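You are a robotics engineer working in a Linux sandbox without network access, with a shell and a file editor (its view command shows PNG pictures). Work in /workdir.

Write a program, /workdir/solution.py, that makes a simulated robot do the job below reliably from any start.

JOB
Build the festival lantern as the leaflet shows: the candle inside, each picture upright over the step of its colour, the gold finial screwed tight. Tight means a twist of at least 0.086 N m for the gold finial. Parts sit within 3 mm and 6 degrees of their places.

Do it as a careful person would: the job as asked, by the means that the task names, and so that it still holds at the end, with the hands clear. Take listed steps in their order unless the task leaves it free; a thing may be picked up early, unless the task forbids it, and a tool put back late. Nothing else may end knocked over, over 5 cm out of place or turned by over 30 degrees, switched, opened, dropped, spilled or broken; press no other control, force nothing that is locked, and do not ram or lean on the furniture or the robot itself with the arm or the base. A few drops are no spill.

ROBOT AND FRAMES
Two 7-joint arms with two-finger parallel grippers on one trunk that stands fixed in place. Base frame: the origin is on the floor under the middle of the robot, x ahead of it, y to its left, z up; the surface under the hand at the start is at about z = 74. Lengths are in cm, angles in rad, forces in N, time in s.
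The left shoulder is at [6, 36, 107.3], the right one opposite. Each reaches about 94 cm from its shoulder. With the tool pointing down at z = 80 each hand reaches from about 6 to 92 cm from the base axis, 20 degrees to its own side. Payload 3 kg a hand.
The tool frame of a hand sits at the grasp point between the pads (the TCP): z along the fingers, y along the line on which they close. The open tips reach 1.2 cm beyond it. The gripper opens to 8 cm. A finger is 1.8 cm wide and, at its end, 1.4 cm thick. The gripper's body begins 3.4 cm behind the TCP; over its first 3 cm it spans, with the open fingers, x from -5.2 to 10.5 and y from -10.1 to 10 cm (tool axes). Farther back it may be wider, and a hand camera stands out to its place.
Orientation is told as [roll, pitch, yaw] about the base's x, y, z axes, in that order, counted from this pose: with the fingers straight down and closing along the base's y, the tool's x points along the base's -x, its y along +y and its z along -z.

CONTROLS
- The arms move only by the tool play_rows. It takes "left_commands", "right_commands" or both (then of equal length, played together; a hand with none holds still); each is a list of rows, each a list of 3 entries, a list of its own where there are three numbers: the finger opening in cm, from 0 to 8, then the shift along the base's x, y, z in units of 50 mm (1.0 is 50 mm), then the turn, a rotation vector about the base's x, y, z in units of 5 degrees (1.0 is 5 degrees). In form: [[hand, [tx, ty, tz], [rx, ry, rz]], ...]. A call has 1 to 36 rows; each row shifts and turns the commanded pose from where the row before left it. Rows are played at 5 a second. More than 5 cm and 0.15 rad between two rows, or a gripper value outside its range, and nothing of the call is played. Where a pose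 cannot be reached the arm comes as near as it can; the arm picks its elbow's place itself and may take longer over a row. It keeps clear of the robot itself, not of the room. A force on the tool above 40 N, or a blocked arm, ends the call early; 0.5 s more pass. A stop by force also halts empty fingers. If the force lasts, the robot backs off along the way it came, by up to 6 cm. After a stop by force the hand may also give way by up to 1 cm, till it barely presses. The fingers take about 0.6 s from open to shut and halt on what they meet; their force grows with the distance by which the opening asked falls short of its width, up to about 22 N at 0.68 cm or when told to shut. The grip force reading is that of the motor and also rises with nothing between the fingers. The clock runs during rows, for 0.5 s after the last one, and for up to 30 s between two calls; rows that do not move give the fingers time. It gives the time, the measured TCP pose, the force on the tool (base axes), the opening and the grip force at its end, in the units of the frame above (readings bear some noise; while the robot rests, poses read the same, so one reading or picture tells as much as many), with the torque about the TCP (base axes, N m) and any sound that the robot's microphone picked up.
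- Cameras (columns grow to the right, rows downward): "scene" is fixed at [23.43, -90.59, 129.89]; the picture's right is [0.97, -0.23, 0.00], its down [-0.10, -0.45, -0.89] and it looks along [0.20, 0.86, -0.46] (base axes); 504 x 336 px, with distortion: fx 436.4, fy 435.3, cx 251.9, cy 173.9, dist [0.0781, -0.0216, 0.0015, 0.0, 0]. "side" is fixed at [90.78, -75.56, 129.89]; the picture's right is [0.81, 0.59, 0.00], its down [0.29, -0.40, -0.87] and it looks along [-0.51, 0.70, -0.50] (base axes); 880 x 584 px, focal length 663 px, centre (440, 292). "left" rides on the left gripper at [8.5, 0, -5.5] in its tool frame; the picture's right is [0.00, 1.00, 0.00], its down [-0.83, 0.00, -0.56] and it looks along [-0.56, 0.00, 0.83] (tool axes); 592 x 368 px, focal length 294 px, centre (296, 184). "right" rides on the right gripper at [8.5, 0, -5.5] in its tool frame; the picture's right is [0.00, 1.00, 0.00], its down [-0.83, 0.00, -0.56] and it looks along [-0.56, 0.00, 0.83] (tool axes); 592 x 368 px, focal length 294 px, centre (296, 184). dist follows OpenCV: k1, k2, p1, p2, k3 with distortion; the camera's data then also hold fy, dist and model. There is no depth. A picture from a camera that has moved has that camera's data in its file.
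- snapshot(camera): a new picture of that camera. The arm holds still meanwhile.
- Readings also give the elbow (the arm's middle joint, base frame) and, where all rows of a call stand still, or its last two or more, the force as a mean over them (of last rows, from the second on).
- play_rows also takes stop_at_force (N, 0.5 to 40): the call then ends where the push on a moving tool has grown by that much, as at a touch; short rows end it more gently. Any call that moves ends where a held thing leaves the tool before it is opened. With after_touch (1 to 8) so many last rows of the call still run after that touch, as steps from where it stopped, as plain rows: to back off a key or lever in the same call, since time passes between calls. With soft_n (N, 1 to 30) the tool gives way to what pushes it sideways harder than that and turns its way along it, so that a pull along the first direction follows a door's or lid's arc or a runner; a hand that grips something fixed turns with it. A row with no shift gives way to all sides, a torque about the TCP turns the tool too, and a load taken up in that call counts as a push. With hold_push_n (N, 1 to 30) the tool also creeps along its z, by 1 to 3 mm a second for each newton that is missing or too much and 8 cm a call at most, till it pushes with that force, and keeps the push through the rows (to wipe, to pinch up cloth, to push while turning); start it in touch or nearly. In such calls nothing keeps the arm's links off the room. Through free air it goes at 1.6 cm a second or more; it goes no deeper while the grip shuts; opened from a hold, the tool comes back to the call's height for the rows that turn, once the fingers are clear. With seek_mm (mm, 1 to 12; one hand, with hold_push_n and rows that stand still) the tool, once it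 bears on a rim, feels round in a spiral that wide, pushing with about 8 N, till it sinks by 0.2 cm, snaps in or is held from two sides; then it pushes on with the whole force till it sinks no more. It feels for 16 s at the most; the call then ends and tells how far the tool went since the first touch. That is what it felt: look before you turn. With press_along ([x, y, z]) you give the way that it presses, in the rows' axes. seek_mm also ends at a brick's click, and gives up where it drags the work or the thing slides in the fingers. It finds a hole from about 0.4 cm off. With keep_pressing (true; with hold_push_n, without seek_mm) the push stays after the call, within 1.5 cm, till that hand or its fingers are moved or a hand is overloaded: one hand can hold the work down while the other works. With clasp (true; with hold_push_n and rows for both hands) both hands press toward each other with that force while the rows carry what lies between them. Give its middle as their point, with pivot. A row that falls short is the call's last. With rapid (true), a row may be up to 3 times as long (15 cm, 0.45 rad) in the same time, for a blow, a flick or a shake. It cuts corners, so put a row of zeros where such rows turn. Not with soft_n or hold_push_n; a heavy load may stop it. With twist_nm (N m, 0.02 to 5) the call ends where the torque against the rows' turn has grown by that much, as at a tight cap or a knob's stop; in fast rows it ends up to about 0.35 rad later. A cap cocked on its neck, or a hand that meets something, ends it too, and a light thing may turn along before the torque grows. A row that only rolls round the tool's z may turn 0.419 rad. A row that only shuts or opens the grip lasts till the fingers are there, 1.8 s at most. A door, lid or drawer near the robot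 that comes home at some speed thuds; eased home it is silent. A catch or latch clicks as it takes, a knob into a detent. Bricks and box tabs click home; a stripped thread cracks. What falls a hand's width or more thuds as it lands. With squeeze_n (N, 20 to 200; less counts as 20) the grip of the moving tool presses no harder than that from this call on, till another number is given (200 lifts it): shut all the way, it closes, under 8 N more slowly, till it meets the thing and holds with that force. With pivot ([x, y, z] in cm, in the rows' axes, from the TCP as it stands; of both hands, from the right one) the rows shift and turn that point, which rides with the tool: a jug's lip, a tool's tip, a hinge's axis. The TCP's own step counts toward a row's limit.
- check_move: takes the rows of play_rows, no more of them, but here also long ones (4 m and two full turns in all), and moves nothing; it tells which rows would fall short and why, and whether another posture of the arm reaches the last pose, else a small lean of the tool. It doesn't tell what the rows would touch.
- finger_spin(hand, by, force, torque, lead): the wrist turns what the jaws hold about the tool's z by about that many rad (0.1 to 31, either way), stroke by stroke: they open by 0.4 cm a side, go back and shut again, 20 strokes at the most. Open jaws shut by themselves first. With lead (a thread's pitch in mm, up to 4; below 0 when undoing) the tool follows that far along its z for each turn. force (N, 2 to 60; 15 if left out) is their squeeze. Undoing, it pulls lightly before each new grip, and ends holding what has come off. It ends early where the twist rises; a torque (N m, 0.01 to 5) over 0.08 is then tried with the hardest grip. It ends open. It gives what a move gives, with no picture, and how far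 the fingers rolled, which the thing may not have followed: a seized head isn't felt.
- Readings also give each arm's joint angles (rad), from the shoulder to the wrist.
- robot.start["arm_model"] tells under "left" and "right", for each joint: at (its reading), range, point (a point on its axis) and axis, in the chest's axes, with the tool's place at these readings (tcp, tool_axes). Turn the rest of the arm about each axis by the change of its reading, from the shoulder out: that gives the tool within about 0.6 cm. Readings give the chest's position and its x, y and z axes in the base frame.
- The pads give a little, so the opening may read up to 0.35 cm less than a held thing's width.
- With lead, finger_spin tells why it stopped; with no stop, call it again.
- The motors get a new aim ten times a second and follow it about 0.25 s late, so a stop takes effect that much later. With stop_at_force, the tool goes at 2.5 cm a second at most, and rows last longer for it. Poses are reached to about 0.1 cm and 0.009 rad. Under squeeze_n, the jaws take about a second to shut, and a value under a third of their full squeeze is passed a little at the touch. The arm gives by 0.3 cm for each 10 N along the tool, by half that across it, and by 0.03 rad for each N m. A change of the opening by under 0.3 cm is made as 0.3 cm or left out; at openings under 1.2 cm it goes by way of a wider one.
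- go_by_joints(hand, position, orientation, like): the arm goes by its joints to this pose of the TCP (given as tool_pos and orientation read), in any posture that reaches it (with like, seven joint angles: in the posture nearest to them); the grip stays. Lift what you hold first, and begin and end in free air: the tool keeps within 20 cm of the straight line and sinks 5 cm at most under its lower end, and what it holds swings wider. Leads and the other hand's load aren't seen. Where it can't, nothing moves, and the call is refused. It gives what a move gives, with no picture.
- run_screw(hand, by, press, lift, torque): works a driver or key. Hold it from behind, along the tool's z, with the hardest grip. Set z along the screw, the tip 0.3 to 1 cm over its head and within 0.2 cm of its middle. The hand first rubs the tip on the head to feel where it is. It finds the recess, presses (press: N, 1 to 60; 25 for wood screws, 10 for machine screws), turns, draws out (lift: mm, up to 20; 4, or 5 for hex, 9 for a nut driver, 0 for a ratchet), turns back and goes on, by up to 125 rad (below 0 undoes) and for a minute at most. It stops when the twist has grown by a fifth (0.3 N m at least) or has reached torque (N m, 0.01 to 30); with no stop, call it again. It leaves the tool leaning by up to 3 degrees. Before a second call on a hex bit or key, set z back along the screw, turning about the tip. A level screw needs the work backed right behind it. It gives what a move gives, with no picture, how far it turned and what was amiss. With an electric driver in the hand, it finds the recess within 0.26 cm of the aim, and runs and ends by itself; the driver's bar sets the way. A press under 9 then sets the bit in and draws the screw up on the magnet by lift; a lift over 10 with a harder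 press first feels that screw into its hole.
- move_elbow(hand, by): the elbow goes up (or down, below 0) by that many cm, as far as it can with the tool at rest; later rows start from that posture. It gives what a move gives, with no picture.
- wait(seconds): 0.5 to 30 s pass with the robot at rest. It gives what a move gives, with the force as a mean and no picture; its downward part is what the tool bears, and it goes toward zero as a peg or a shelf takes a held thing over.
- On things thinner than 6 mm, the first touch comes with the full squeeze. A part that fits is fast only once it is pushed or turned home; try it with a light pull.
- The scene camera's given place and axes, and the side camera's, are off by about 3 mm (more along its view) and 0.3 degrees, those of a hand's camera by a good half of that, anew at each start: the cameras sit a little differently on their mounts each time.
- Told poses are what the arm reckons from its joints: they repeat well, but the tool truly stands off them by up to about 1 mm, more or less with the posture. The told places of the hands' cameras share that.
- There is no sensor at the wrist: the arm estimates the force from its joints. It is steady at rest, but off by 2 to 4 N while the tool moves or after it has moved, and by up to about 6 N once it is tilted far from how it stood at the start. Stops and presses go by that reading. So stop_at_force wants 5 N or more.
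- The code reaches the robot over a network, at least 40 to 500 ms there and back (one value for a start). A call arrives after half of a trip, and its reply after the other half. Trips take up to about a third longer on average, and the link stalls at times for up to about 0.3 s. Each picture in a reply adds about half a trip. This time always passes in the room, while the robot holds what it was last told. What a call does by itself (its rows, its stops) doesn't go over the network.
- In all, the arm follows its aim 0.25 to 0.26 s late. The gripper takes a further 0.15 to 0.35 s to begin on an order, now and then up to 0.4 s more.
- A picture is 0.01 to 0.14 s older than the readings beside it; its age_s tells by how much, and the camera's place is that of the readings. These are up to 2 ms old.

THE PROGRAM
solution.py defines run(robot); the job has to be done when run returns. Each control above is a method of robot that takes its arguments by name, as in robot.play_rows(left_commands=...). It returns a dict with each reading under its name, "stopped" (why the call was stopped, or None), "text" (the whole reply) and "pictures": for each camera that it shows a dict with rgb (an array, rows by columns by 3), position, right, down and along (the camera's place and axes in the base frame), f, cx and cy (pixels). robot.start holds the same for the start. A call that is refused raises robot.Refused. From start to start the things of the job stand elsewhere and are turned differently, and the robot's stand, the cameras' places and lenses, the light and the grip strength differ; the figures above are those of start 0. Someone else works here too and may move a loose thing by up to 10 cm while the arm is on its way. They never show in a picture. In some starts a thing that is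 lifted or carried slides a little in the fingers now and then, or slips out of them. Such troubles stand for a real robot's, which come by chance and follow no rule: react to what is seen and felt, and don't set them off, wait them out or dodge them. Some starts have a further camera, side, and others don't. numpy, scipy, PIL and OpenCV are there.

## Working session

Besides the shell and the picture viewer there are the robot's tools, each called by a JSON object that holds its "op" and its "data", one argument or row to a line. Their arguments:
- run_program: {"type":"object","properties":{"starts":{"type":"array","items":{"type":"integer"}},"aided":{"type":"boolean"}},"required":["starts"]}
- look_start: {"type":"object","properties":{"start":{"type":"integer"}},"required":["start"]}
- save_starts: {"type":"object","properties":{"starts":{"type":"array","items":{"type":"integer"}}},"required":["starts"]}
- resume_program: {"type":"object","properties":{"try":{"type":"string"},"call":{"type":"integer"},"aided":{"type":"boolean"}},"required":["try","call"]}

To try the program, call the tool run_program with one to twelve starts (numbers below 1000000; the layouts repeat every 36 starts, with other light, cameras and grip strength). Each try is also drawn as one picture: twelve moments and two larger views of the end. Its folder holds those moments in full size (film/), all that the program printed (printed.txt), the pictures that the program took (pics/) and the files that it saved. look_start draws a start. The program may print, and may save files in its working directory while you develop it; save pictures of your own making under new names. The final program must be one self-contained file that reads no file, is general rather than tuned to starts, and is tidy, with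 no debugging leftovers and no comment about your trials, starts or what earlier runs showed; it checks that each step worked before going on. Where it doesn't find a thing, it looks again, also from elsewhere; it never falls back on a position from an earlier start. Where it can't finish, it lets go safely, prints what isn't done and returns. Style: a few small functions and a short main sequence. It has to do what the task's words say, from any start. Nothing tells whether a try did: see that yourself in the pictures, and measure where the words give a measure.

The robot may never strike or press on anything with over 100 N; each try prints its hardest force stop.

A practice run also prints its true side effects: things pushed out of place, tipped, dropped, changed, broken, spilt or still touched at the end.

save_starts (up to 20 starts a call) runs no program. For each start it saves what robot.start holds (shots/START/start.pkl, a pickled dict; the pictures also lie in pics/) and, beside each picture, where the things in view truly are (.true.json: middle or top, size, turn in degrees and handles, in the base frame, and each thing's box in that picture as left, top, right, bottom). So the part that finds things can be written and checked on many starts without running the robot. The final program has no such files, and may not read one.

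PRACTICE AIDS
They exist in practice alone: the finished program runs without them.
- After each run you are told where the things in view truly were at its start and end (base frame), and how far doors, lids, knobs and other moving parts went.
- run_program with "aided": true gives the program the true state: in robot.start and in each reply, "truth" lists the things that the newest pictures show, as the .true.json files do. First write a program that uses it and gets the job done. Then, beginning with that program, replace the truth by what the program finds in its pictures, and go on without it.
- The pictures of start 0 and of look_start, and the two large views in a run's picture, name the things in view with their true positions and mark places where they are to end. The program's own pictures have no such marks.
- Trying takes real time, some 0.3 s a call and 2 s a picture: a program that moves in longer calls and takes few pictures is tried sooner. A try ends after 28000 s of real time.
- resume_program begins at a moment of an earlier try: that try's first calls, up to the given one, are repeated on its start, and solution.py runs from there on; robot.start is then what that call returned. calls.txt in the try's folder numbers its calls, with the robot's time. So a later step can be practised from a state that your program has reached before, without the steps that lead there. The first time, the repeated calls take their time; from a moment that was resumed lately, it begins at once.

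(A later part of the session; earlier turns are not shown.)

{"op": "run_program", "data": {
  "starts": [0,3,5,6,1,31,33,29,8,21,25,30],
  "aided": true
}}

```text
start 0: the program crashed; ended at 3 s after 4 calls; force stops 0; side effects: none; picture: runs/032_start0/film.png
truly, at the start (base frame, cm): lantern plinth middle [48.5, -6.2, 76.4], turned -90.0 degrees; battery candle middle [27.1, 20.7, 77.8], turned -80.0 degrees; lantern post middle [33.5, 26.3, 81.4], turned -90.0 degrees; lantern post middle [33.5, 20.3, 81.4], turned -90.0 degrees; lantern post middle [33.5, 14.3, 81.4], turned -90.0 degrees; lantern post middle [33.5, 8.3, 81.4], turned -90.0 degrees; yellow picture panel middle [32.5, -22.2, 80.4], turned 0.0 degrees; blue picture panel middle [32.5, -27.8, 80.4], turned 0.0 degrees; orange picture panel middle [32.5, -33.4, 80.4], turned 0.0 degrees; purple picture panel middle [32.5, -39.0, 80.4], turned 0.0 degrees; top frame middle [50.5, 15.9, 79.3], turned 41.0 degrees; large roof middle [54.3, -27.9, 76.7], turned 132.0 degrees; small roof middle [51.2, 33.2, 76.2], turned -78.0 degrees; gold finial middle [24.1, -8.9, 76.2], turned 64.0 degrees; green craft board middle [42.5, -6.2, 75.3], turned -90.0 degrees; lantern leaflet middle [78.1, 18.6, 87.3], turned -82.0 degrees
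truly, at the end (base frame, cm): lantern plinth middle [48.5, -6.2, 76.4], turned -90.0 degrees; battery candle middle [27.1, 20.7, 77.8], turned -80.0 degrees; lantern post middle [33.5, 26.3, 81.4], turned -90.0 degrees; lantern post middle [33.5, 20.3, 81.4], turned -90.0 degrees; lantern post middle [33.5, 14.3, 81.4], turned -90.0 degrees; lantern post middle [33.5, 8.3, 81.4], turned -90.0 degrees; yellow picture panel middle [32.5, -22.2, 80.4], turned 0.0 degrees; blue picture panel middle [32.5, -27.8, 80.4], turned 0.0 degrees; orange picture panel middle [32.5, -33.4, 80.4], turned 0.0 degrees; purple picture panel middle [32.5, -39.0, 80.4], turned 0.0 degrees; top frame middle [50.5, 15.9, 79.3], turned 41.0 degrees; large roof middle [54.3, -27.9, 76.7], turned 132.0 degrees; small roof middle [51.2, 33.2, 76.2], turned -78.0 degrees; gold finial middle [24.1, -8.9, 76.2], turned 64.0 degrees; lantern leaflet middle [78.1, 18.6, 87.3], turned -82.0 degrees; green craft board middle [42.5, -6.2, 75.3], turned -90.0 degrees
Traceback (most recent call last):
  File "solution.py", line 1272, in run
    try: job.get_ready(); job.build(); job.attempt(job.park); print('tight',job.tight,'cpu',round(_tm.process_time()))
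                          ~~~~~~~~~^^
  File "solution.py", line 1171, in build
    if self.attempt(self.carry_on):
       ~~~~~~~~~~~~^^^^^^^^^^^^^^^
  File "solution.py", line 1158, in attempt
    step()
    ~~~~^^
  File "solution.py", line 1146, in carry_on
    self.survey()
    ~~~~~~~~~~~^^
  File "solution.py", line 1229, in g
    try: r=f(s,*a,**k)
           ~^^^^^^^^^^
  File "solution.py", line 822, in survey
    self.travel(arm, camera_at(spot, yaw * arm.sign, slant))
    ~~~~~~~~~~~^^^^^^^^^^^^^^^^^^^^^^^^^^^^^^^^^^^^^^^^^^^^^
  File "solution.py", line 791, in travel
    self.park(but=arm)
    ~~~~~~~~~^^^^^^^^^
  File "solution.py", line 788, in park
    self.cross(arm, spot)
    ~~~~~~~~~~^^^^^^^^^^^
  File "solution.py", line 1241, in _cross2
    _cross(s,a,g); d=apart(a.tool(),g)
    ~~~~~~^^^^^^^
  File "solution.py", line 807, in cross
    if all(arm.clearance(tool, boxes, balls) > 1.8 for tool in arm.waypoints(leg, 2, 0.2)):
       ~~~^^^^^^^^^^^^^^^^^^^^^^^^^^^^^^^^^^^^^^^^^^^^^^^^^^^^^^^^^^^^^^^^^^^^^^^^^^^^^^^^
  File "solution.py", line 807, in <genexpr>
    if all(arm.clearance(tool, boxes, balls) > 1.8 for tool in arm.waypoints(leg, 2, 0.2)):
           ~~~~~~~~~~~~~^^^^^^^^^^^^^^^^^^^^
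  File "solution.py", line 621, in clearance
    return min(gaps.min(), floors.min(), norm(balls[balls[:, 3] < 2, :3] - wrist, axis=1).min() - 7.5, wrist[2] - BOARD - 7.5)
                                         ~~~~~~~~~~~~~~~~~~~~~~~~~~~~~~~~~~~~~~~~~~~~~~~~~~~~^^
ValueError: zero-size array to reduction operation minimum which has no identity

start 3: the program crashed; ended at 3 s after 4 calls; force stops 0; side effects: none; picture: runs/032_start3/film.png
truly, at the start (base frame, cm): lantern plinth middle [47.8, -6.0, 76.4], turned -90.0 degrees; battery candle middle [26.3, -5.5, 77.8], turned -118.0 degrees; lantern post middle [32.8, 26.5, 81.4], turned -90.0 degrees; lantern post middle [32.8, 20.5, 81.4], turned -90.0 degrees; lantern post middle [32.8, 14.5, 81.4], turned -90.0 degrees; lantern post middle [32.8, 8.5, 81.4], turned -90.0 degrees; yellow picture panel middle [31.9, -22.0, 80.4], turned 0.0 degrees; blue picture panel middle [31.9, -27.6, 80.4], turned 0.0 degrees; orange picture panel middle [31.9, -33.2, 80.4], turned 0.0 degrees; purple picture panel middle [31.9, -38.8, 80.4], turned 0.0 degrees; top frame middle [50.3, 11.8, 79.3], turned -90.0 degrees; large roof middle [48.3, -26.9, 76.7], turned 29.0 degrees; small roof middle [48.8, 25.9, 76.6], turned 81.0 degrees; gold finial middle [28.7, 3.6, 76.8], turned -117.0 degrees; lantern leaflet middle [80.1, 17.1, 87.3], turned -86.0 degrees; green craft board middle [41.8, -6.0, 75.3], turned -90.0 degrees
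truly, at the end (base frame, cm): lantern plinth middle [47.8, -6.0, 76.4], turned -90.0 degrees; battery candle middle [26.3, -5.5, 77.8], turned -118.0 degrees; lantern post middle [32.8, 26.5, 81.4], turned -90.0 degrees; lantern post middle [32.8, 20.5, 81.4], turned -90.0 degrees; lantern post middle [32.8, 14.5, 81.4], turned -90.0 degrees; lantern post middle [32.8, 8.5, 81.4], turned -90.0 degrees; yellow picture panel middle [31.9, -22.0, 80.4], turned 0.0 degrees; blue picture panel middle [31.9, -27.6, 80.4], turned 0.0 degrees; orange picture panel middle [31.9, -33.2, 80.4], turned 0.0 degrees; purple picture panel middle [31.9, -38.8, 80.4], turned 0.0 degrees; top frame middle [50.3, 11.8, 79.3], turned -90.0 degrees; large roof middle [48.3, -26.9, 76.7], turned 29.0 degrees; small roof middle [48.8, 25.9, 76.6], turned 81.0 degrees; gold finial middle [28.7, 3.6, 76.8], turned -117.0 degrees; lantern leaflet middle [80.1, 17.1, 87.3], turned -86.0 degrees
Traceback (most recent call last):
  File "solution.py", line 1272, in run
    try: job.get_ready(); job.build(); job.attempt(job.park); print('tight',job.tight,'cpu',round(_tm.process_time()))
                          ~~~~~~~~~^^
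  File "solution.py", line 1171, in build
    if self.attempt(self.carry_on):
       ~~~~~~~~~~~~^^^^^^^^^^^^^^^
  File "solution.py", line 1158, in attempt
    step()
    ~~~~^^
  File "solution.py", line 1146, in carry_on
    self.survey()
    ~~~~~~~~~~~^^
  File "solution.py", line 1229, in g
    try: r=f(s,*a,**k)
           ~^^^^^^^^^^
  File "solution.py", line 822, in survey
    self.travel(arm, camera_at(spot, yaw * arm.sign, slant))
    ~~~~~~~~~~~^^^^^^^^^^^^^^^^^^^^^^^^^^^^^^^^^^^^^^^^^^^^^
  File "solution.py", line 791, in travel
    self.park(but=arm)
    ~~~~~~~~~^^^^^^^^^
  File "solution.py", line 788, in park
    self.cross(arm, spot)
    ~~~~~~~~~~^^^^^^^^^^^
  File "solution.py", line 1241, in _cross2
    _cross(s,a,g); d=apart(a.tool(),g)
    ~~~~~~^^^^^^^
  File "solution.py", line 807, in cross
    if all(arm.clearance(tool, boxes, balls) > 1.8 for tool in arm.waypoints(leg, 2, 0.2)):
       ~~~^^^^^^^^^^^^^^^^^^^^^^^^^^^^^^^^^^^^^^^^^^^^^^^^^^^^^^^^^^^^^^^^^^^^^^^^^^^^^^^^
  File "solution.py", line 807, in <genexpr>
    if all(arm.clearance(tool, boxes, balls) > 1.8 for tool in arm.waypoints(leg, 2, 0.2)):
           ~~~~~~~~~~~~~^^^^^^^^^^^^^^^^^^^^
  File "solution.py", line 621, in clearance
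    return min(gaps.min(), floors.min(), norm(balls[balls[:, 3] < 2, :3] - wrist, axis=1).min() - 7.5, wrist[2] - BOARD - 7.5)
                                         ~~~~~~~~~~~~~~~~~~~~~~~~~~~~~~~~~~~~~~~~~~~~~~~~~~~~^^
ValueError: zero-size array to reduction operation minimum which has no identity

start 5: the program crashed; ended at 3 s after 4 calls; force stops 0; side effects: none; picture: runs/032_start5/film.png
truly, at the start (base frame, cm): lantern plinth middle [62.5, -4.7, 76.4], turned 93.0 degrees; battery candle middle [42.9, -23.6, 77.1], turned -12.0 degrees; lantern post middle [54.2, 30.8, 81.4], turned -91.0 degrees; lantern post middle [54.1, 24.8, 81.4], turned -91.0 degrees; lantern post middle [54.0, 18.8, 81.4], turned -91.0 degrees; lantern post middle [53.9, 12.8, 81.4], turned -91.0 degrees; yellow picture panel middle [52.3, -17.7, 80.4], turned -1.0 degrees; blue picture panel middle [52.2, -23.3, 80.4], turned -1.0 degrees; orange picture panel middle [52.1, -28.9, 80.4], turned -1.0 degrees; purple picture panel middle [52.0, -34.5, 80.4], turned -1.0 degrees; top frame middle [69.0, 13.4, 79.3], turned -1.0 degrees; large roof middle [74.0, -26.0, 76.7], turned 13.0 degrees; small roof middle [71.1, 36.5, 76.4], turned 158.0 degrees; gold finial middle [46.9, 3.0, 76.8], turned 61.0 degrees; green craft board middle [62.6, -1.8, 75.3], turned -91.0 degrees; lantern leaflet middle [98.8, 23.0, 87.3], turned -74.0 degrees
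truly, at the end (base frame, cm): lantern plinth middle [62.5, -4.7, 76.4], turned 93.0 degrees; battery candle middle [42.9, -23.6, 77.1], turned -12.0 degrees; lantern post middle [54.2, 30.8, 81.4], turned -91.0 degrees; lantern post middle [54.1, 24.8, 81.4], turned -91.0 degrees; lantern post middle [54.0, 18.8, 81.4], turned -91.0 degrees; lantern post middle [53.9, 12.8, 81.4], turned -91.0 degrees; yellow picture panel middle [52.3, -17.7, 80.4], turned -1.0 degrees; blue picture panel middle [52.2, -23.3, 80.4], turned -1.0 degrees; orange picture panel middle [52.1, -28.9, 80.4], turned -1.0 degrees; purple picture panel middle [52.0, -34.5, 80.4], turned -1.0 degrees; top frame middle [69.0, 13.4, 79.3], turned -1.0 degrees; large roof middle [74.0, -26.0, 76.7], turned 13.0 degrees; small roof middle [71.1, 36.5, 76.4], turned 158.0 degrees; gold finial middle [46.9, 3.0, 76.8], turned 61.0 degrees; green craft board middle [62.6, -1.8, 75.3], turned -91.0 degrees; lantern leaflet middle [98.8, 23.0, 87.3], turned -74.0 degrees
Traceback (most recent call last):
  File "solution.py", line 1272, in run
    try: job.get_ready(); job.build(); job.attempt(job.park); print('tight',job.tight,'cpu',round(_tm.process_time()))
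                          ~~~~~~~~~^^
  File "solution.py", line 1171, in build
    if self.attempt(self.carry_on):
       ~~~~~~~~~~~~^^^^^^^^^^^^^^^
  File "solution.py", line 1158, in attempt
    step()
    ~~~~^^
  File "solution.py", line 1146, in carry_on
    self.survey()
    ~~~~~~~~~~~^^
  File "solution.py", line 1229, in g
    try: r=f(s,*a,**k)
           ~^^^^^^^^^^
  File "solution.py", line 822, in survey
    self.travel(arm, camera_at(spot, yaw * arm.sign, slant))
    ~~~~~~~~~~~^^^^^^^^^^^^^^^^^^^^^^^^^^^^^^^^^^^^^^^^^^^^^
  File "solution.py", line 791, in travel
    self.park(but=arm)
    ~~~~~~~~~^^^^^^^^^
  File "solution.py", line 788, in park
    self.cross(arm, spot)
    ~~~~~~~~~~^^^^^^^^^^^
  File "solution.py", line 1241, in _cross2
    _cross(s,a,g); d=apart(a.tool(),g)
    ~~~~~~^^^^^^^
  File "solution.py", line 807, in cross
    if all(arm.clearance(tool, boxes, balls) > 1.8 for tool in arm.waypoints(leg, 2, 0.2)):
       ~~~^^^^^^^^^^^^^^^^^^^^^^^^^^^^^^^^^^^^^^^^^^^^^^^^^^^^^^^^^^^^^^^^^^^^^^^^^^^^^^^^
  File "solution.py", line 807, in <genexpr>
    if all(arm.clearance(tool, boxes, balls) > 1.8 for tool in arm.waypoints(leg, 2, 0.2)):
           ~~~~~~~~~~~~~^^^^^^^^^^^^^^^^^^^^
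  File "solution.py", line 621, in clearance
    return min(gaps.min(), floors.min(), norm(balls[balls[:, 3] < 2, :3] - wrist, axis=1).min() - 7.5, wrist[2] - BOARD - 7.5)
                                         ~~~~~~~~~~~~~~~~~~~~~~~~~~~~~~~~~~~~~~~~~~~~~~~~~~~~^^
ValueError: zero-size array to reduction operation minimum which has no identity

start 6: the program crashed; ended at 3 s after 4 calls; force stops 0; side effects: none; picture: runs/032_start6/film.png
truly, at the start (base frame, cm): lantern plinth middle [48.6, 2.0, 76.4], turned 105.0 degrees; battery candle middle [32.5, 1.3, 77.8], turned 178.0 degrees; lantern post middle [33.5, 36.3, 81.4], turned -90.0 degrees; lantern post middle [33.5, 30.3, 81.4], turned -90.0 degrees; lantern post middle [33.5, 24.3, 81.4], turned -90.0 degrees; lantern post middle [33.5, 18.3, 81.4], turned -90.0 degrees; yellow picture panel middle [32.5, -12.2, 80.4], turned 0.0 degrees; blue picture panel middle [32.5, -17.8, 80.4], turned 0.0 degrees; orange picture panel middle [32.5, -23.4, 80.4], turned 0.0 degrees; purple picture panel middle [32.5, -29.0, 80.4], turned 0.0 degrees; top frame middle [51.0, 21.6, 79.3], turned -90.0 degrees; large roof middle [49.9, -23.3, 76.7], turned -71.0 degrees; small roof middle [46.1, 41.4, 76.5], turned 48.0 degrees; gold finial middle [22.1, 0.5, 75.0], turned -114.0 degrees; lantern leaflet middle [75.2, 27.5, 87.3], turned -85.0 degrees; green craft board middle [42.5, 3.8, 75.3], turned -90.0 degrees
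truly, at the end (base frame, cm): lantern plinth middle [48.6, 2.0, 76.4], turned 105.0 degrees; battery candle middle [32.5, 1.3, 77.8], turned 178.0 degrees; lantern post middle [33.5, 36.3, 81.4], turned -90.0 degrees; lantern post middle [33.5, 30.3, 81.4], turned -90.0 degrees; lantern post middle [33.5, 24.3, 81.4], turned -90.0 degrees; lantern post middle [33.5, 18.3, 81.4], turned -90.0 degrees; yellow picture panel middle [32.5, -12.2, 80.4], turned 0.0 degrees; blue picture panel middle [32.5, -17.8, 80.4], turned 0.0 degrees; orange picture panel middle [32.5, -23.4, 80.4], turned 0.0 degrees; purple picture panel middle [32.5, -29.0, 80.4], turned 0.0 degrees; top frame middle [51.0, 21.6, 79.3], turned -90.0 degrees; large roof middle [49.9, -23.3, 76.7], turned -71.0 degrees; small roof middle [46.1, 41.4, 76.5], turned 48.0 degrees; gold finial middle [22.1, 0.5, 75.0], turned -114.0 degrees; lantern leaflet middle [75.2, 27.5, 87.3], turned -85.0 degrees; green craft board middle [42.5, 3.8, 75.3], turned -90.0 degrees
Traceback (most recent call last):
  File "solution.py", line 1272, in run
    try: job.get_ready(); job.build(); job.attempt(job.park); print('tight',job.tight,'cpu',round(_tm.process_time()))
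                          ~~~~~~~~~^^
  File "solution.py", line 1171, in build
    if self.attempt(self.carry_on):
       ~~~~~~~~~~~~^^^^^^^^^^^^^^^
  File "solution.py", line 1158, in attempt
    step()
    ~~~~^^
  File "solution.py", line 1146, in carry_on
    self.survey()
    ~~~~~~~~~~~^^
  File "solution.py", line 1229, in g
    try: r=f(s,*a,**k)
           ~^^^^^^^^^^
  File "solution.py", line 822, in survey
    self.travel(arm, camera_at(spot, yaw * arm.sign, slant))
    ~~~~~~~~~~~^^^^^^^^^^^^^^^^^^^^^^^^^^^^^^^^^^^^^^^^^^^^^
  File "solution.py", line 791, in travel
    self.park(but=arm)
    ~~~~~~~~~^^^^^^^^^
  File "solution.py", line 788, in park
    self.cross(arm, spot)
    ~~~~~~~~~~^^^^^^^^^^^
  File "solution.py", line 1241, in _cross2
    _cross(s,a,g); d=apart(a.tool(),g)
    ~~~~~~^^^^^^^
  File "solution.py", line 807, in cross
    if all(arm.clearance(tool, boxes, balls) > 1.8 for tool in arm.waypoints(leg, 2, 0.2)):
       ~~~^^^^^^^^^^^^^^^^^^^^^^^^^^^^^^^^^^^^^^^^^^^^^^^^^^^^^^^^^^^^^^^^^^^^^^^^^^^^^^^^
  File "solution.py", line 807, in <genexpr>
    if all(arm.clearance(tool, boxes, balls) > 1.8 for tool in arm.waypoints(leg, 2, 0.2)):
           ~~~~~~~~~~~~~^^^^^^^^^^^^^^^^^^^^
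  File "solution.py", line 621, in clearance
    return min(gaps.min(), floors.min(), norm(balls[balls[:, 3] < 2, :3] - wrist, axis=1).min() - 7.5, wrist[2] - BOARD - 7.5)
                                         ~~~~~~~~~~~~~~~~~~~~~~~~~~~~~~~~~~~~~~~~~~~~~~~~~~~~^^
ValueError: zero-size array to reduction operation minimum which has no identity

start 1: the program crashed; ended at 3 s after 4 calls; force stops 0; side effects: none; picture: runs/032_start1/film.png
truly, at the start (base frame, cm): lantern plinth middle [40.0, -6.2, 76.4], turned -174.0 degrees; battery candle middle [23.2, -23.9, 77.1], turned -63.0 degrees; lantern post middle [32.9, 30.0, 81.4], turned -89.0 degrees; lantern post middle [33.0, 24.0, 81.4], turned -89.0 degrees; lantern post middle [33.1, 18.0, 81.4], turned -89.0 degrees; lantern post middle [33.2, 12.0, 81.4], turned -89.0 degrees; yellow picture panel middle [32.5, -18.5, 80.4], turned 1.0 degrees; blue picture panel middle [32.6, -24.1, 80.4], turned 1.0 degrees; orange picture panel middle [32.7, -29.7, 80.4], turned 1.0 degrees; purple picture panel middle [32.7, -35.3, 80.4], turned 1.0 degrees; top frame middle [47.6, 15.0, 79.3], turned -174.0 degrees; large roof middle [51.3, -30.0, 76.7], turned 4.0 degrees; small roof middle [54.3, 35.7, 76.4], turned 176.0 degrees; gold finial middle [25.4, 6.4, 76.8], turned 140.0 degrees; lantern leaflet middle [81.7, 16.1, 87.3], turned -75.0 degrees; yellow t-shirt middle [61.6, -51.1, 75.2], its own corners (two of the hem, then the upper outer ends) [[49.1, -44.0, 74.2], [50.4, -43.7, 75.2], [59.2, -52.2, 75.6], [59.7, -53.8, 74.5]], the middle of its top edge [51.9, -58.3, 74.9], 25% lying open
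truly, at the end (base frame, cm): lantern plinth middle [40.0, -6.2, 76.4], turned -174.0 degrees; battery candle middle [23.2, -23.9, 77.1], turned -63.0 degrees; lantern post middle [32.9, 30.0, 81.4], turned -89.0 degrees; lantern post middle [33.0, 24.0, 81.4], turned -89.0 degrees; lantern post middle [33.1, 18.0, 81.4], turned -89.0 degrees; lantern post middle [33.2, 12.0, 81.4], turned -89.0 degrees; yellow picture panel middle [32.5, -18.5, 80.4], turned 1.0 degrees; blue picture panel middle [32.6, -24.1, 80.4], turned 1.0 degrees; orange picture panel middle [32.7, -29.7, 80.4], turned 1.0 degrees; purple picture panel middle [32.7, -35.3, 80.4], turned 1.0 degrees; top frame middle [47.6, 15.0, 79.3], turned -174.0 degrees; large roof middle [51.3, -30.0, 76.7], turned 4.0 degrees; small roof middle [54.3, 35.7, 76.4], turned 176.0 degrees; gold finial middle [25.4, 6.4, 76.8], turned 140.0 degrees; lantern leaflet middle [81.7, 16.1, 87.3], turned -75.0 degrees; yellow t-shirt middle [61.6, -51.1, 75.2], its own corners (two of the hem, then the upper outer ends) [[49.1, -44.0, 74.2], [50.4, -43.7, 75.2], [59.2, -52.2, 75.6], [59.7, -53.8, 74.5]], the middle of its top edge [51.9, -58.3, 74.9], 25% lying open
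Traceback (most recent call last):
  File "solution.py", line 1272, in run
    try: job.get_ready(); job.build(); job.attempt(job.park); print('tight',job.tight,'cpu',round(_tm.process_time()))
                          ~~~~~~~~~^^
  File "solution.py", line 1171, in build
    if self.attempt(self.carry_on):
       ~~~~~~~~~~~~^^^^^^^^^^^^^^^
  File "solution.py", line 1158, in attempt
    step()
    ~~~~^^
  File "solution.py", line 1146, in carry_on
    self.survey()
    ~~~~~~~~~~~^^
  File "solution.py", line 1229, in g
    try: r=f(s,*a,**k)
           ~^^^^^^^^^^
  File "solution.py", line 822, in survey
    self.travel(arm, camera_at(spot, yaw * arm.sign, slant))
    ~~~~~~~~~~~^^^^^^^^^^^^^^^^^^^^^^^^^^^^^^^^^^^^^^^^^^^^^
  File "solution.py", line 791, in travel
    self.park(but=arm)
    ~~~~~~~~~^^^^^^^^^
  File "solution.py", line 788, in park
    self.cross(arm, spot)
    ~~~~~~~~~~^^^^^^^^^^^
  File "solution.py", line 1241, in _cross2
    _cross(s,a,g); d=apart(a.tool(),g)
    ~~~~~~^^^^^^^
  File "solution.py", line 807, in cross
    if all(arm.clearance(tool, boxes, balls) > 1.8 for tool in arm.waypoints(leg, 2, 0.2)):
       ~~~^^^^^^^^^^^^^^^^^^^^^^^^^^^^^^^^^^^^^^^^^^^^^^^^^^^^^^^^^^^^^^^^^^^^^^^^^^^^^^^^
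  File "solution.py", line 807, in <genexpr>
    if all(arm.clearance(tool, boxes, balls) > 1.8 for tool in arm.waypoints(leg, 2, 0.2)):
           ~~~~~~~~~~~~~^^^^^^^^^^^^^^^^^^^^
  File "solution.py", line 621, in clearance
    return min(gaps.min(), floors.min(), norm(balls[balls[:, 3] < 2, :3] - wrist, axis=1).min() - 7.5, wrist[2] - BOARD - 7.5)
                                         ~~~~~~~~~~~~~~~~~~~~~~~~~~~~~~~~~~~~~~~~~~~~~~~~~~~~^^
ValueError: zero-size array to reduction operation minimum which has no identity

start 31: the program crashed; ended at 3 s after 4 calls; force stops 0; side effects: none; picture: runs/032_start31/film.png
truly, at the start (base frame, cm): lantern plinth middle [48.5, -0.1, 76.4], turned -90.0 degrees; battery candle middle [26.5, 30.9, 77.8], turned -55.0 degrees; lantern post middle [33.8, 32.5, 81.4], turned -90.0 degrees; lantern post middle [33.7, 26.5, 81.4], turned -90.0 degrees; lantern post middle [33.7, 20.5, 81.4], turned -90.0 degrees; lantern post middle [33.6, 14.5, 81.4], turned -90.0 degrees; yellow picture panel middle [32.4, -16.0, 80.4], turned 0.0 degrees; blue picture panel middle [32.4, -21.6, 80.4], turned 0.0 degrees; orange picture panel middle [32.3, -27.2, 80.4], turned 0.0 degrees; purple picture panel middle [32.3, -32.8, 80.4], turned 0.0 degrees; top frame middle [47.3, 16.9, 79.3], turned -7.0 degrees; large roof middle [48.3, -28.8, 76.7], turned 13.0 degrees; small roof middle [48.2, 32.1, 76.6], turned -172.0 degrees; gold finial middle [24.0, -27.3, 76.3], turned 14.0 degrees; yellow t-shirt middle [61.6, -51.1, 75.2], its own corners (two of the hem, then the upper outer ends) [[49.1, -44.0, 74.2], [50.4, -43.7, 75.2], [59.2, -52.2, 75.6], [59.7, -53.8, 74.5]], the middle of its top edge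 [51.9, -58.3, 74.9], 25% lying open; green craft board middle [42.5, 0.0, 75.3], turned -90.0 degrees
truly, at the end (base frame, cm): lantern plinth middle [48.5, -0.1, 76.4], turned -90.0 degrees; battery candle middle [26.5, 30.9, 77.8], turned -55.0 degrees; lantern post middle [33.8, 32.5, 81.4], turned -90.0 degrees; lantern post middle [33.7, 26.5, 81.4], turned -90.0 degrees; lantern post middle [33.7, 20.5, 81.4], turned -90.0 degrees; lantern post middle [33.6, 14.5, 81.4], turned -90.0 degrees; yellow picture panel middle [32.4, -16.0, 80.4], turned 0.0 degrees; blue picture panel middle [32.4, -21.6, 80.4], turned 0.0 degrees; orange picture panel middle [32.3, -27.2, 80.4], turned 0.0 degrees; purple picture panel middle [32.3, -32.8, 80.4], turned 0.0 degrees; top frame middle [47.3, 16.9, 79.3], turned -7.0 degrees; large roof middle [48.3, -28.8, 76.7], turned 13.0 degrees; small roof middle [48.2, 32.1, 76.6], turned -172.0 degrees; gold finial middle [24.0, -27.3, 76.3], turned 14.0 degrees; green craft board middle [42.5, 0.0, 75.3], turned -90.0 degrees; lantern leaflet middle [79.1, 19.4, 87.3], turned -92.0 degrees
Traceback (most recent call last):
  File "solution.py", line 1272, in run
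    try: job.get_ready(); job.build(); job.attempt(job.park); print('tight',job.tight,'cpu',round(_tm.process_time()))
                          ~~~~~~~~~^^
  File "solution.py", line 1171, in build
    if self.attempt(self.carry_on):
       ~~~~~~~~~~~~^^^^^^^^^^^^^^^
  File "solution.py", line 1158, in attempt
    step()
    ~~~~^^
  File "solution.py", line 1146, in carry_on
    self.survey()
    ~~~~~~~~~~~^^
  File "solution.py", line 1229, in g
    try: r=f(s,*a,**k)
           ~^^^^^^^^^^
  File "solution.py", line 822, in survey
    self.travel(arm, camera_at(spot, yaw * arm.sign, slant))
    ~~~~~~~~~~~^^^^^^^^^^^^^^^^^^^^^^^^^^^^^^^^^^^^^^^^^^^^^
  File "solution.py", line 791, in travel
    self.park(but=arm)
    ~~~~~~~~~^^^^^^^^^
  File "solution.py", line 788, in park
    self.cross(arm, spot)
    ~~~~~~~~~~^^^^^^^^^^^
  File "solution.py", line 1241, in _cross2
    _cross(s,a,g); d=apart(a.tool(),g)
    ~~~~~~^^^^^^^
  File "solution.py", line 807, in cross
    if all(arm.clearance(tool, boxes, balls) > 1.8 for tool in arm.waypoints(leg, 2, 0.2)):
       ~~~^^^^^^^^^^^^^^^^^^^^^^^^^^^^^^^^^^^^^^^^^^^^^^^^^^^^^^^^^^^^^^^^^^^^^^^^^^^^^^^^
  File "solution.py", line 807, in <genexpr>
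    if all(arm.clearance(tool, boxes, balls) > 1.8 for tool in arm.waypoints(leg, 2, 0.2)):
           ~~~~~~~~~~~~~^^^^^^^^^^^^^^^^^^^^
  File "solution.py", line 621, in clearance
    return min(gaps.min(), floors.min(), norm(balls[balls[:, 3] < 2, :3] - wrist, axis=1).min() - 7.5, wrist[2] - BOARD - 7.5)
                                         ~~~~~~~~~~~~~~~~~~~~~~~~~~~~~~~~~~~~~~~~~~~~~~~~~~~~^^
ValueError: zero-size array to reduction operation minimum which has no identity

start 33: the program crashed; ended at 3 s after 4 calls; force stops 0; side effects: none; picture: runs/032_start33/film.png
truly, at the start (base frame, cm): lantern plinth middle [48.6, -7.3, 76.4], turned -91.0 degrees; battery candle middle [29.3, -6.8, 77.8], turned 78.0 degrees; lantern post middle [34.1, 25.4, 81.4], turned -91.0 degrees; lantern post middle [34.0, 19.4, 81.4], turned -91.0 degrees; lantern post middle [33.9, 13.4, 81.4], turned -91.0 degrees; lantern post middle [33.8, 7.4, 81.4], turned -91.0 degrees; yellow picture panel middle [32.4, -23.1, 80.4], turned -1.0 degrees; blue picture panel middle [32.3, -28.7, 80.4], turned -1.0 degrees; orange picture panel middle [32.2, -34.2, 80.4], turned -1.0 degrees; purple picture panel middle [32.1, -39.8, 80.4], turned -1.0 degrees; top frame middle [49.5, 9.4, 79.3], turned -97.0 degrees; large roof middle [52.3, -37.2, 76.7], turned 24.0 degrees; small roof middle [42.3, 30.8, 76.4], turned 9.0 degrees; gold finial middle [23.7, -30.0, 76.2], turned -50.0 degrees; lantern leaflet middle [72.4, 13.3, 87.3], turned -92.0 degrees; green craft board middle [42.6, -7.2, 75.3], turned -91.0 degrees
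truly, at the end (base frame, cm): lantern plinth middle [48.6, -7.3, 76.4], turned -91.0 degrees; battery candle middle [29.3, -6.8, 77.8], turned 78.0 degrees; lantern post middle [34.1, 25.4, 81.4], turned -91.0 degrees; lantern post middle [34.0, 19.4, 81.4], turned -91.0 degrees; lantern post middle [33.9, 13.4, 81.4], turned -91.0 degrees; lantern post middle [33.8, 7.4, 81.4], turned -91.0 degrees; yellow picture panel middle [32.4, -23.1, 80.4], turned -1.0 degrees; blue picture panel middle [32.3, -28.7, 80.4], turned -1.0 degrees; orange picture panel middle [32.2, -34.2, 80.4], turned -1.0 degrees; purple picture panel middle [32.1, -39.8, 80.4], turned -1.0 degrees; top frame middle [49.5, 9.4, 79.3], turned -97.0 degrees; large roof middle [52.3, -37.2, 76.7], turned 24.0 degrees; small roof middle [42.3, 30.8, 76.4], turned 9.0 degrees; gold finial middle [23.7, -30.0, 76.2], turned -50.0 degrees; lantern leaflet middle [72.4, 13.3, 87.3], turned -92.0 degrees; green craft board middle [42.6, -7.2, 75.3], turned -91.0 degrees
Traceback (most recent call last):
  File "solution.py", line 1272, in run
    try: job.get_ready(); job.build(); job.attempt(job.park); print('tight',job.tight,'cpu',round(_tm.process_time()))
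                          ~~~~~~~~~^^
  File "solution.py", line 1171, in build
    if self.attempt(self.carry_on):
       ~~~~~~~~~~~~^^^^^^^^^^^^^^^
  File "solution.py", line 1158, in attempt
    step()
    ~~~~^^
  File "solution.py", line 1146, in carry_on
    self.survey()
    ~~~~~~~~~~~^^
  File "solution.py", line 1229, in g
    try: r=f(s,*a,**k)
           ~^^^^^^^^^^
  File "solution.py", line 822, in survey
    self.travel(arm, camera_at(spot, yaw * arm.sign, slant))
    ~~~~~~~~~~~^^^^^^^^^^^^^^^^^^^^^^^^^^^^^^^^^^^^^^^^^^^^^
  File "solution.py", line 791, in travel
    self.park(but=arm)
    ~~~~~~~~~^^^^^^^^^
  File "solution.py", line 788, in park
    self.cross(arm, spot)
    ~~~~~~~~~~^^^^^^^^^^^
  File "solution.py", line 1241, in _cross2
    _cross(s,a,g); d=apart(a.tool(),g)
    ~~~~~~^^^^^^^
  File "solution.py", line 807, in cross
    if all(arm.clearance(tool, boxes, balls) > 1.8 for tool in arm.waypoints(leg, 2, 0.2)):
       ~~~^^^^^^^^^^^^^^^^^^^^^^^^^^^^^^^^^^^^^^^^^^^^^^^^^^^^^^^^^^^^^^^^^^^^^^^^^^^^^^^^
  File "solution.py", line 807, in <genexpr>
    if all(arm.clearance(tool, boxes, balls) > 1.8 for tool in arm.waypoints(leg, 2, 0.2)):
           ~~~~~~~~~~~~~^^^^^^^^^^^^^^^^^^^^
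  File "solution.py", line 621, in clearance
    return min(gaps.min(), floors.min(), norm(balls[balls[:, 3] < 2, :3] - wrist, axis=1).min() - 7.5, wrist[2] - BOARD - 7.5)
                                         ~~~~~~~~~~~~~~~~~~~~~~~~~~~~~~~~~~~~~~~~~~~~~~~~~~~~^^
ValueError: zero-size array to reduction operation minimum which has no identity

start 29: the program crashed; ended at 4 s after 4 calls; force stops 0; side effects: none; picture: runs/032_start29/film.png
truly, at the start (base frame, cm): lantern plinth middle [47.2, -4.2, 76.4], turned -89.0 degrees; battery candle middle [25.5, 21.3, 77.8], turned 109.0 degrees; lantern post middle [31.5, 28.0, 81.4], turned -89.0 degrees; lantern post middle [31.7, 22.0, 81.4], turned -89.0 degrees; lantern post middle [31.8, 16.0, 81.4], turned -89.0 degrees; lantern post middle [31.9, 10.0, 81.4], turned -89.0 degrees; yellow picture panel middle [31.5, -20.5, 80.4], turned 1.0 degrees; blue picture panel middle [31.6, -26.1, 80.4], turned 1.0 degrees; orange picture panel middle [31.8, -31.7, 80.4], turned 1.0 degrees; purple picture panel middle [31.9, -37.3, 80.4], turned 1.0 degrees; top frame middle [49.3, 13.7, 79.3], turned -89.0 degrees; large roof middle [48.2, -29.5, 76.7], turned 97.0 degrees; small roof middle [42.3, 29.6, 76.6], turned 13.0 degrees; gold finial middle [27.9, 0.9, 76.8], turned -48.0 degrees; lantern leaflet middle [81.7, 13.6, 87.3], turned -81.0 degrees; yellow t-shirt middle [61.6, -56.1, 75.2], its own corners (two of the hem, then the upper outer ends) [[49.1, -49.0, 74.2], [50.4, -48.7, 75.2], [59.2, -57.2, 75.6], [59.7, -58.8, 74.5]], the middle of its top edge [51.9, -63.3, 74.9], 25% lying open
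truly, at the end (base frame, cm): lantern plinth middle [47.2, -4.2, 76.4], turned -89.0 degrees; battery candle middle [25.5, 21.3, 77.8], turned 109.0 degrees; lantern post middle [31.5, 28.0, 81.4], turned -89.0 degrees; lantern post middle [31.7, 22.0, 81.4], turned -89.0 degrees; lantern post middle [31.8, 16.0, 81.4], turned -89.0 degrees; lantern post middle [31.9, 10.0, 81.4], turned -89.0 degrees; yellow picture panel middle [31.5, -20.5, 80.4], turned 1.0 degrees; blue picture panel middle [31.6, -26.1, 80.4], turned 1.0 degrees; orange picture panel middle [31.8, -31.7, 80.4], turned 1.0 degrees; purple picture panel middle [31.9, -37.3, 80.4], turned 1.0 degrees; top frame middle [49.3, 13.7, 79.3], turned -89.0 degrees; large roof middle [48.2, -29.5, 76.7], turned 97.0 degrees; small roof middle [42.3, 29.6, 76.6], turned 13.0 degrees; gold finial middle [27.9, 0.9, 76.8], turned -48.0 degrees; lantern leaflet middle [81.7, 13.6, 87.3], turned -81.0 degrees; yellow t-shirt middle [61.6, -56.1, 75.2], its own corners (two of the hem, then the upper outer ends) [[49.1, -49.0, 74.2], [50.4, -48.7, 75.2], [59.2, -57.2, 75.6], [59.7, -58.8, 74.5]], the middle of its top edge [51.9, -63.3, 74.9], 25% lying open
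Traceback (most recent call last):
  File "solution.py", line 1272, in run
    try: job.get_ready(); job.build(); job.attempt(job.park); print('tight',job.tight,'cpu',round(_tm.process_time()))
                          ~~~~~~~~~^^
  File "solution.py", line 1171, in build
    if self.attempt(self.carry_on):
       ~~~~~~~~~~~~^^^^^^^^^^^^^^^
  File "solution.py", line 1158, in attempt
    step()
    ~~~~^^
  File "solution.py", line 1146, in carry_on
    self.survey()
    ~~~~~~~~~~~^^
  File "solution.py", line 1229, in g
    try: r=f(s,*a,**k)
           ~^^^^^^^^^^
  File "solution.py", line 822, in survey
    self.travel(arm, camera_at(spot, yaw * arm.sign, slant))
    ~~~~~~~~~~~^^^^^^^^^^^^^^^^^^^^^^^^^^^^^^^^^^^^^^^^^^^^^
  File "solution.py", line 791, in travel
    self.park(but=arm)
    ~~~~~~~~~^^^^^^^^^
  File "solution.py", line 788, in park
    self.cross(arm, spot)
    ~~~~~~~~~~^^^^^^^^^^^
  File "solution.py", line 1241, in _cross2
    _cross(s,a,g); d=apart(a.tool(),g)
    ~~~~~~^^^^^^^
  File "solution.py", line 807, in cross
    if all(arm.clearance(tool, boxes, balls) > 1.8 for tool in arm.waypoints(leg, 2, 0.2)):
       ~~~^^^^^^^^^^^^^^^^^^^^^^^^^^^^^^^^^^^^^^^^^^^^^^^^^^^^^^^^^^^^^^^^^^^^^^^^^^^^^^^^
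  File "solution.py", line 807, in <genexpr>
    if all(arm.clearance(tool, boxes, balls) > 1.8 for tool in arm.waypoints(leg, 2, 0.2)):
           ~~~~~~~~~~~~~^^^^^^^^^^^^^^^^^^^^
  File "solution.py", line 621, in clearance
    return min(gaps.min(), floors.min(), norm(balls[balls[:, 3] < 2, :3] - wrist, axis=1).min() - 7.5, wrist[2] - BOARD - 7.5)
                                         ~~~~~~~~~~~~~~~~~~~~~~~~~~~~~~~~~~~~~~~~~~~~~~~~~~~~^^
ValueError: zero-size array to reduction operation minimum which has no identity

start 8: the program crashed; ended at 4 s after 4 calls; force stops 0; side effects: none; picture: runs/032_start8/film.png
truly, at the start (base frame, cm): lantern plinth middle [69.7, -4.2, 76.4], turned 70.0 degrees; battery candle middle [44.8, -1.4, 77.8], turned 93.0 degrees; lantern post middle [53.7, 29.7, 81.4], turned -92.0 degrees; lantern post middle [53.5, 23.7, 81.4], turned -92.0 degrees; lantern post middle [53.3, 17.7, 81.4], turned -92.0 degrees; lantern post middle [53.1, 11.7, 81.4], turned -92.0 degrees; yellow picture panel middle [51.2, -18.8, 80.4], turned -2.0 degrees; blue picture panel middle [51.0, -24.4, 80.4], turned -2.0 degrees; orange picture panel middle [50.9, -30.0, 80.4], turned -2.0 degrees; purple picture panel middle [50.7, -35.6, 80.4], turned -2.0 degrees; top frame middle [70.7, 14.5, 79.3], turned -92.0 degrees; large roof middle [71.8, -29.3, 76.7], turned 71.0 degrees; small roof middle [62.5, 30.4, 76.6], turned -118.0 degrees; gold finial middle [47.4, 5.4, 76.8], turned 84.0 degrees; green craft board middle [61.7, -3.1, 75.3], turned -92.0 degrees; lantern leaflet middle [93.4, 24.9, 87.3], turned -88.0 degrees
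truly, at the end (base frame, cm): lantern plinth middle [69.7, -4.2, 76.4], turned 70.0 degrees; battery candle middle [44.8, -1.4, 77.8], turned 93.0 degrees; lantern post middle [53.7, 29.7, 81.4], turned -92.0 degrees; lantern post middle [53.5, 23.7, 81.4], turned -92.0 degrees; lantern post middle [53.3, 17.7, 81.4], turned -92.0 degrees; lantern post middle [53.1, 11.7, 81.4], turned -92.0 degrees; yellow picture panel middle [51.2, -18.8, 80.4], turned -2.0 degrees; blue picture panel middle [51.0, -24.4, 80.4], turned -2.0 degrees; orange picture panel middle [50.9, -30.0, 80.4], turned -2.0 degrees; purple picture panel middle [50.7, -35.6, 80.4], turned -2.0 degrees; top frame middle [70.7, 14.5, 79.3], turned -92.0 degrees; large roof middle [71.8, -29.3, 76.7], turned 71.0 degrees; small roof middle [62.5, 30.4, 76.6], turned -118.0 degrees; gold finial middle [47.4, 5.4, 76.8], turned 84.0 degrees; green craft board middle [61.7, -3.1, 75.3], turned -92.0 degrees
Traceback (most recent call last):
  File "solution.py", line 1272, in run
    try: job.get_ready(); job.build(); job.attempt(job.park); print('tight',job.tight,'cpu',round(_tm.process_time()))
                          ~~~~~~~~~^^
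  File "solution.py", line 1171, in build
    if self.attempt(self.carry_on):
       ~~~~~~~~~~~~^^^^^^^^^^^^^^^
  File "solution.py", line 1158, in attempt
    step()
    ~~~~^^
  File "solution.py", line 1146, in carry_on
    self.survey()
    ~~~~~~~~~~~^^
  File "solution.py", line 1229, in g
    try: r=f(s,*a,**k)
           ~^^^^^^^^^^
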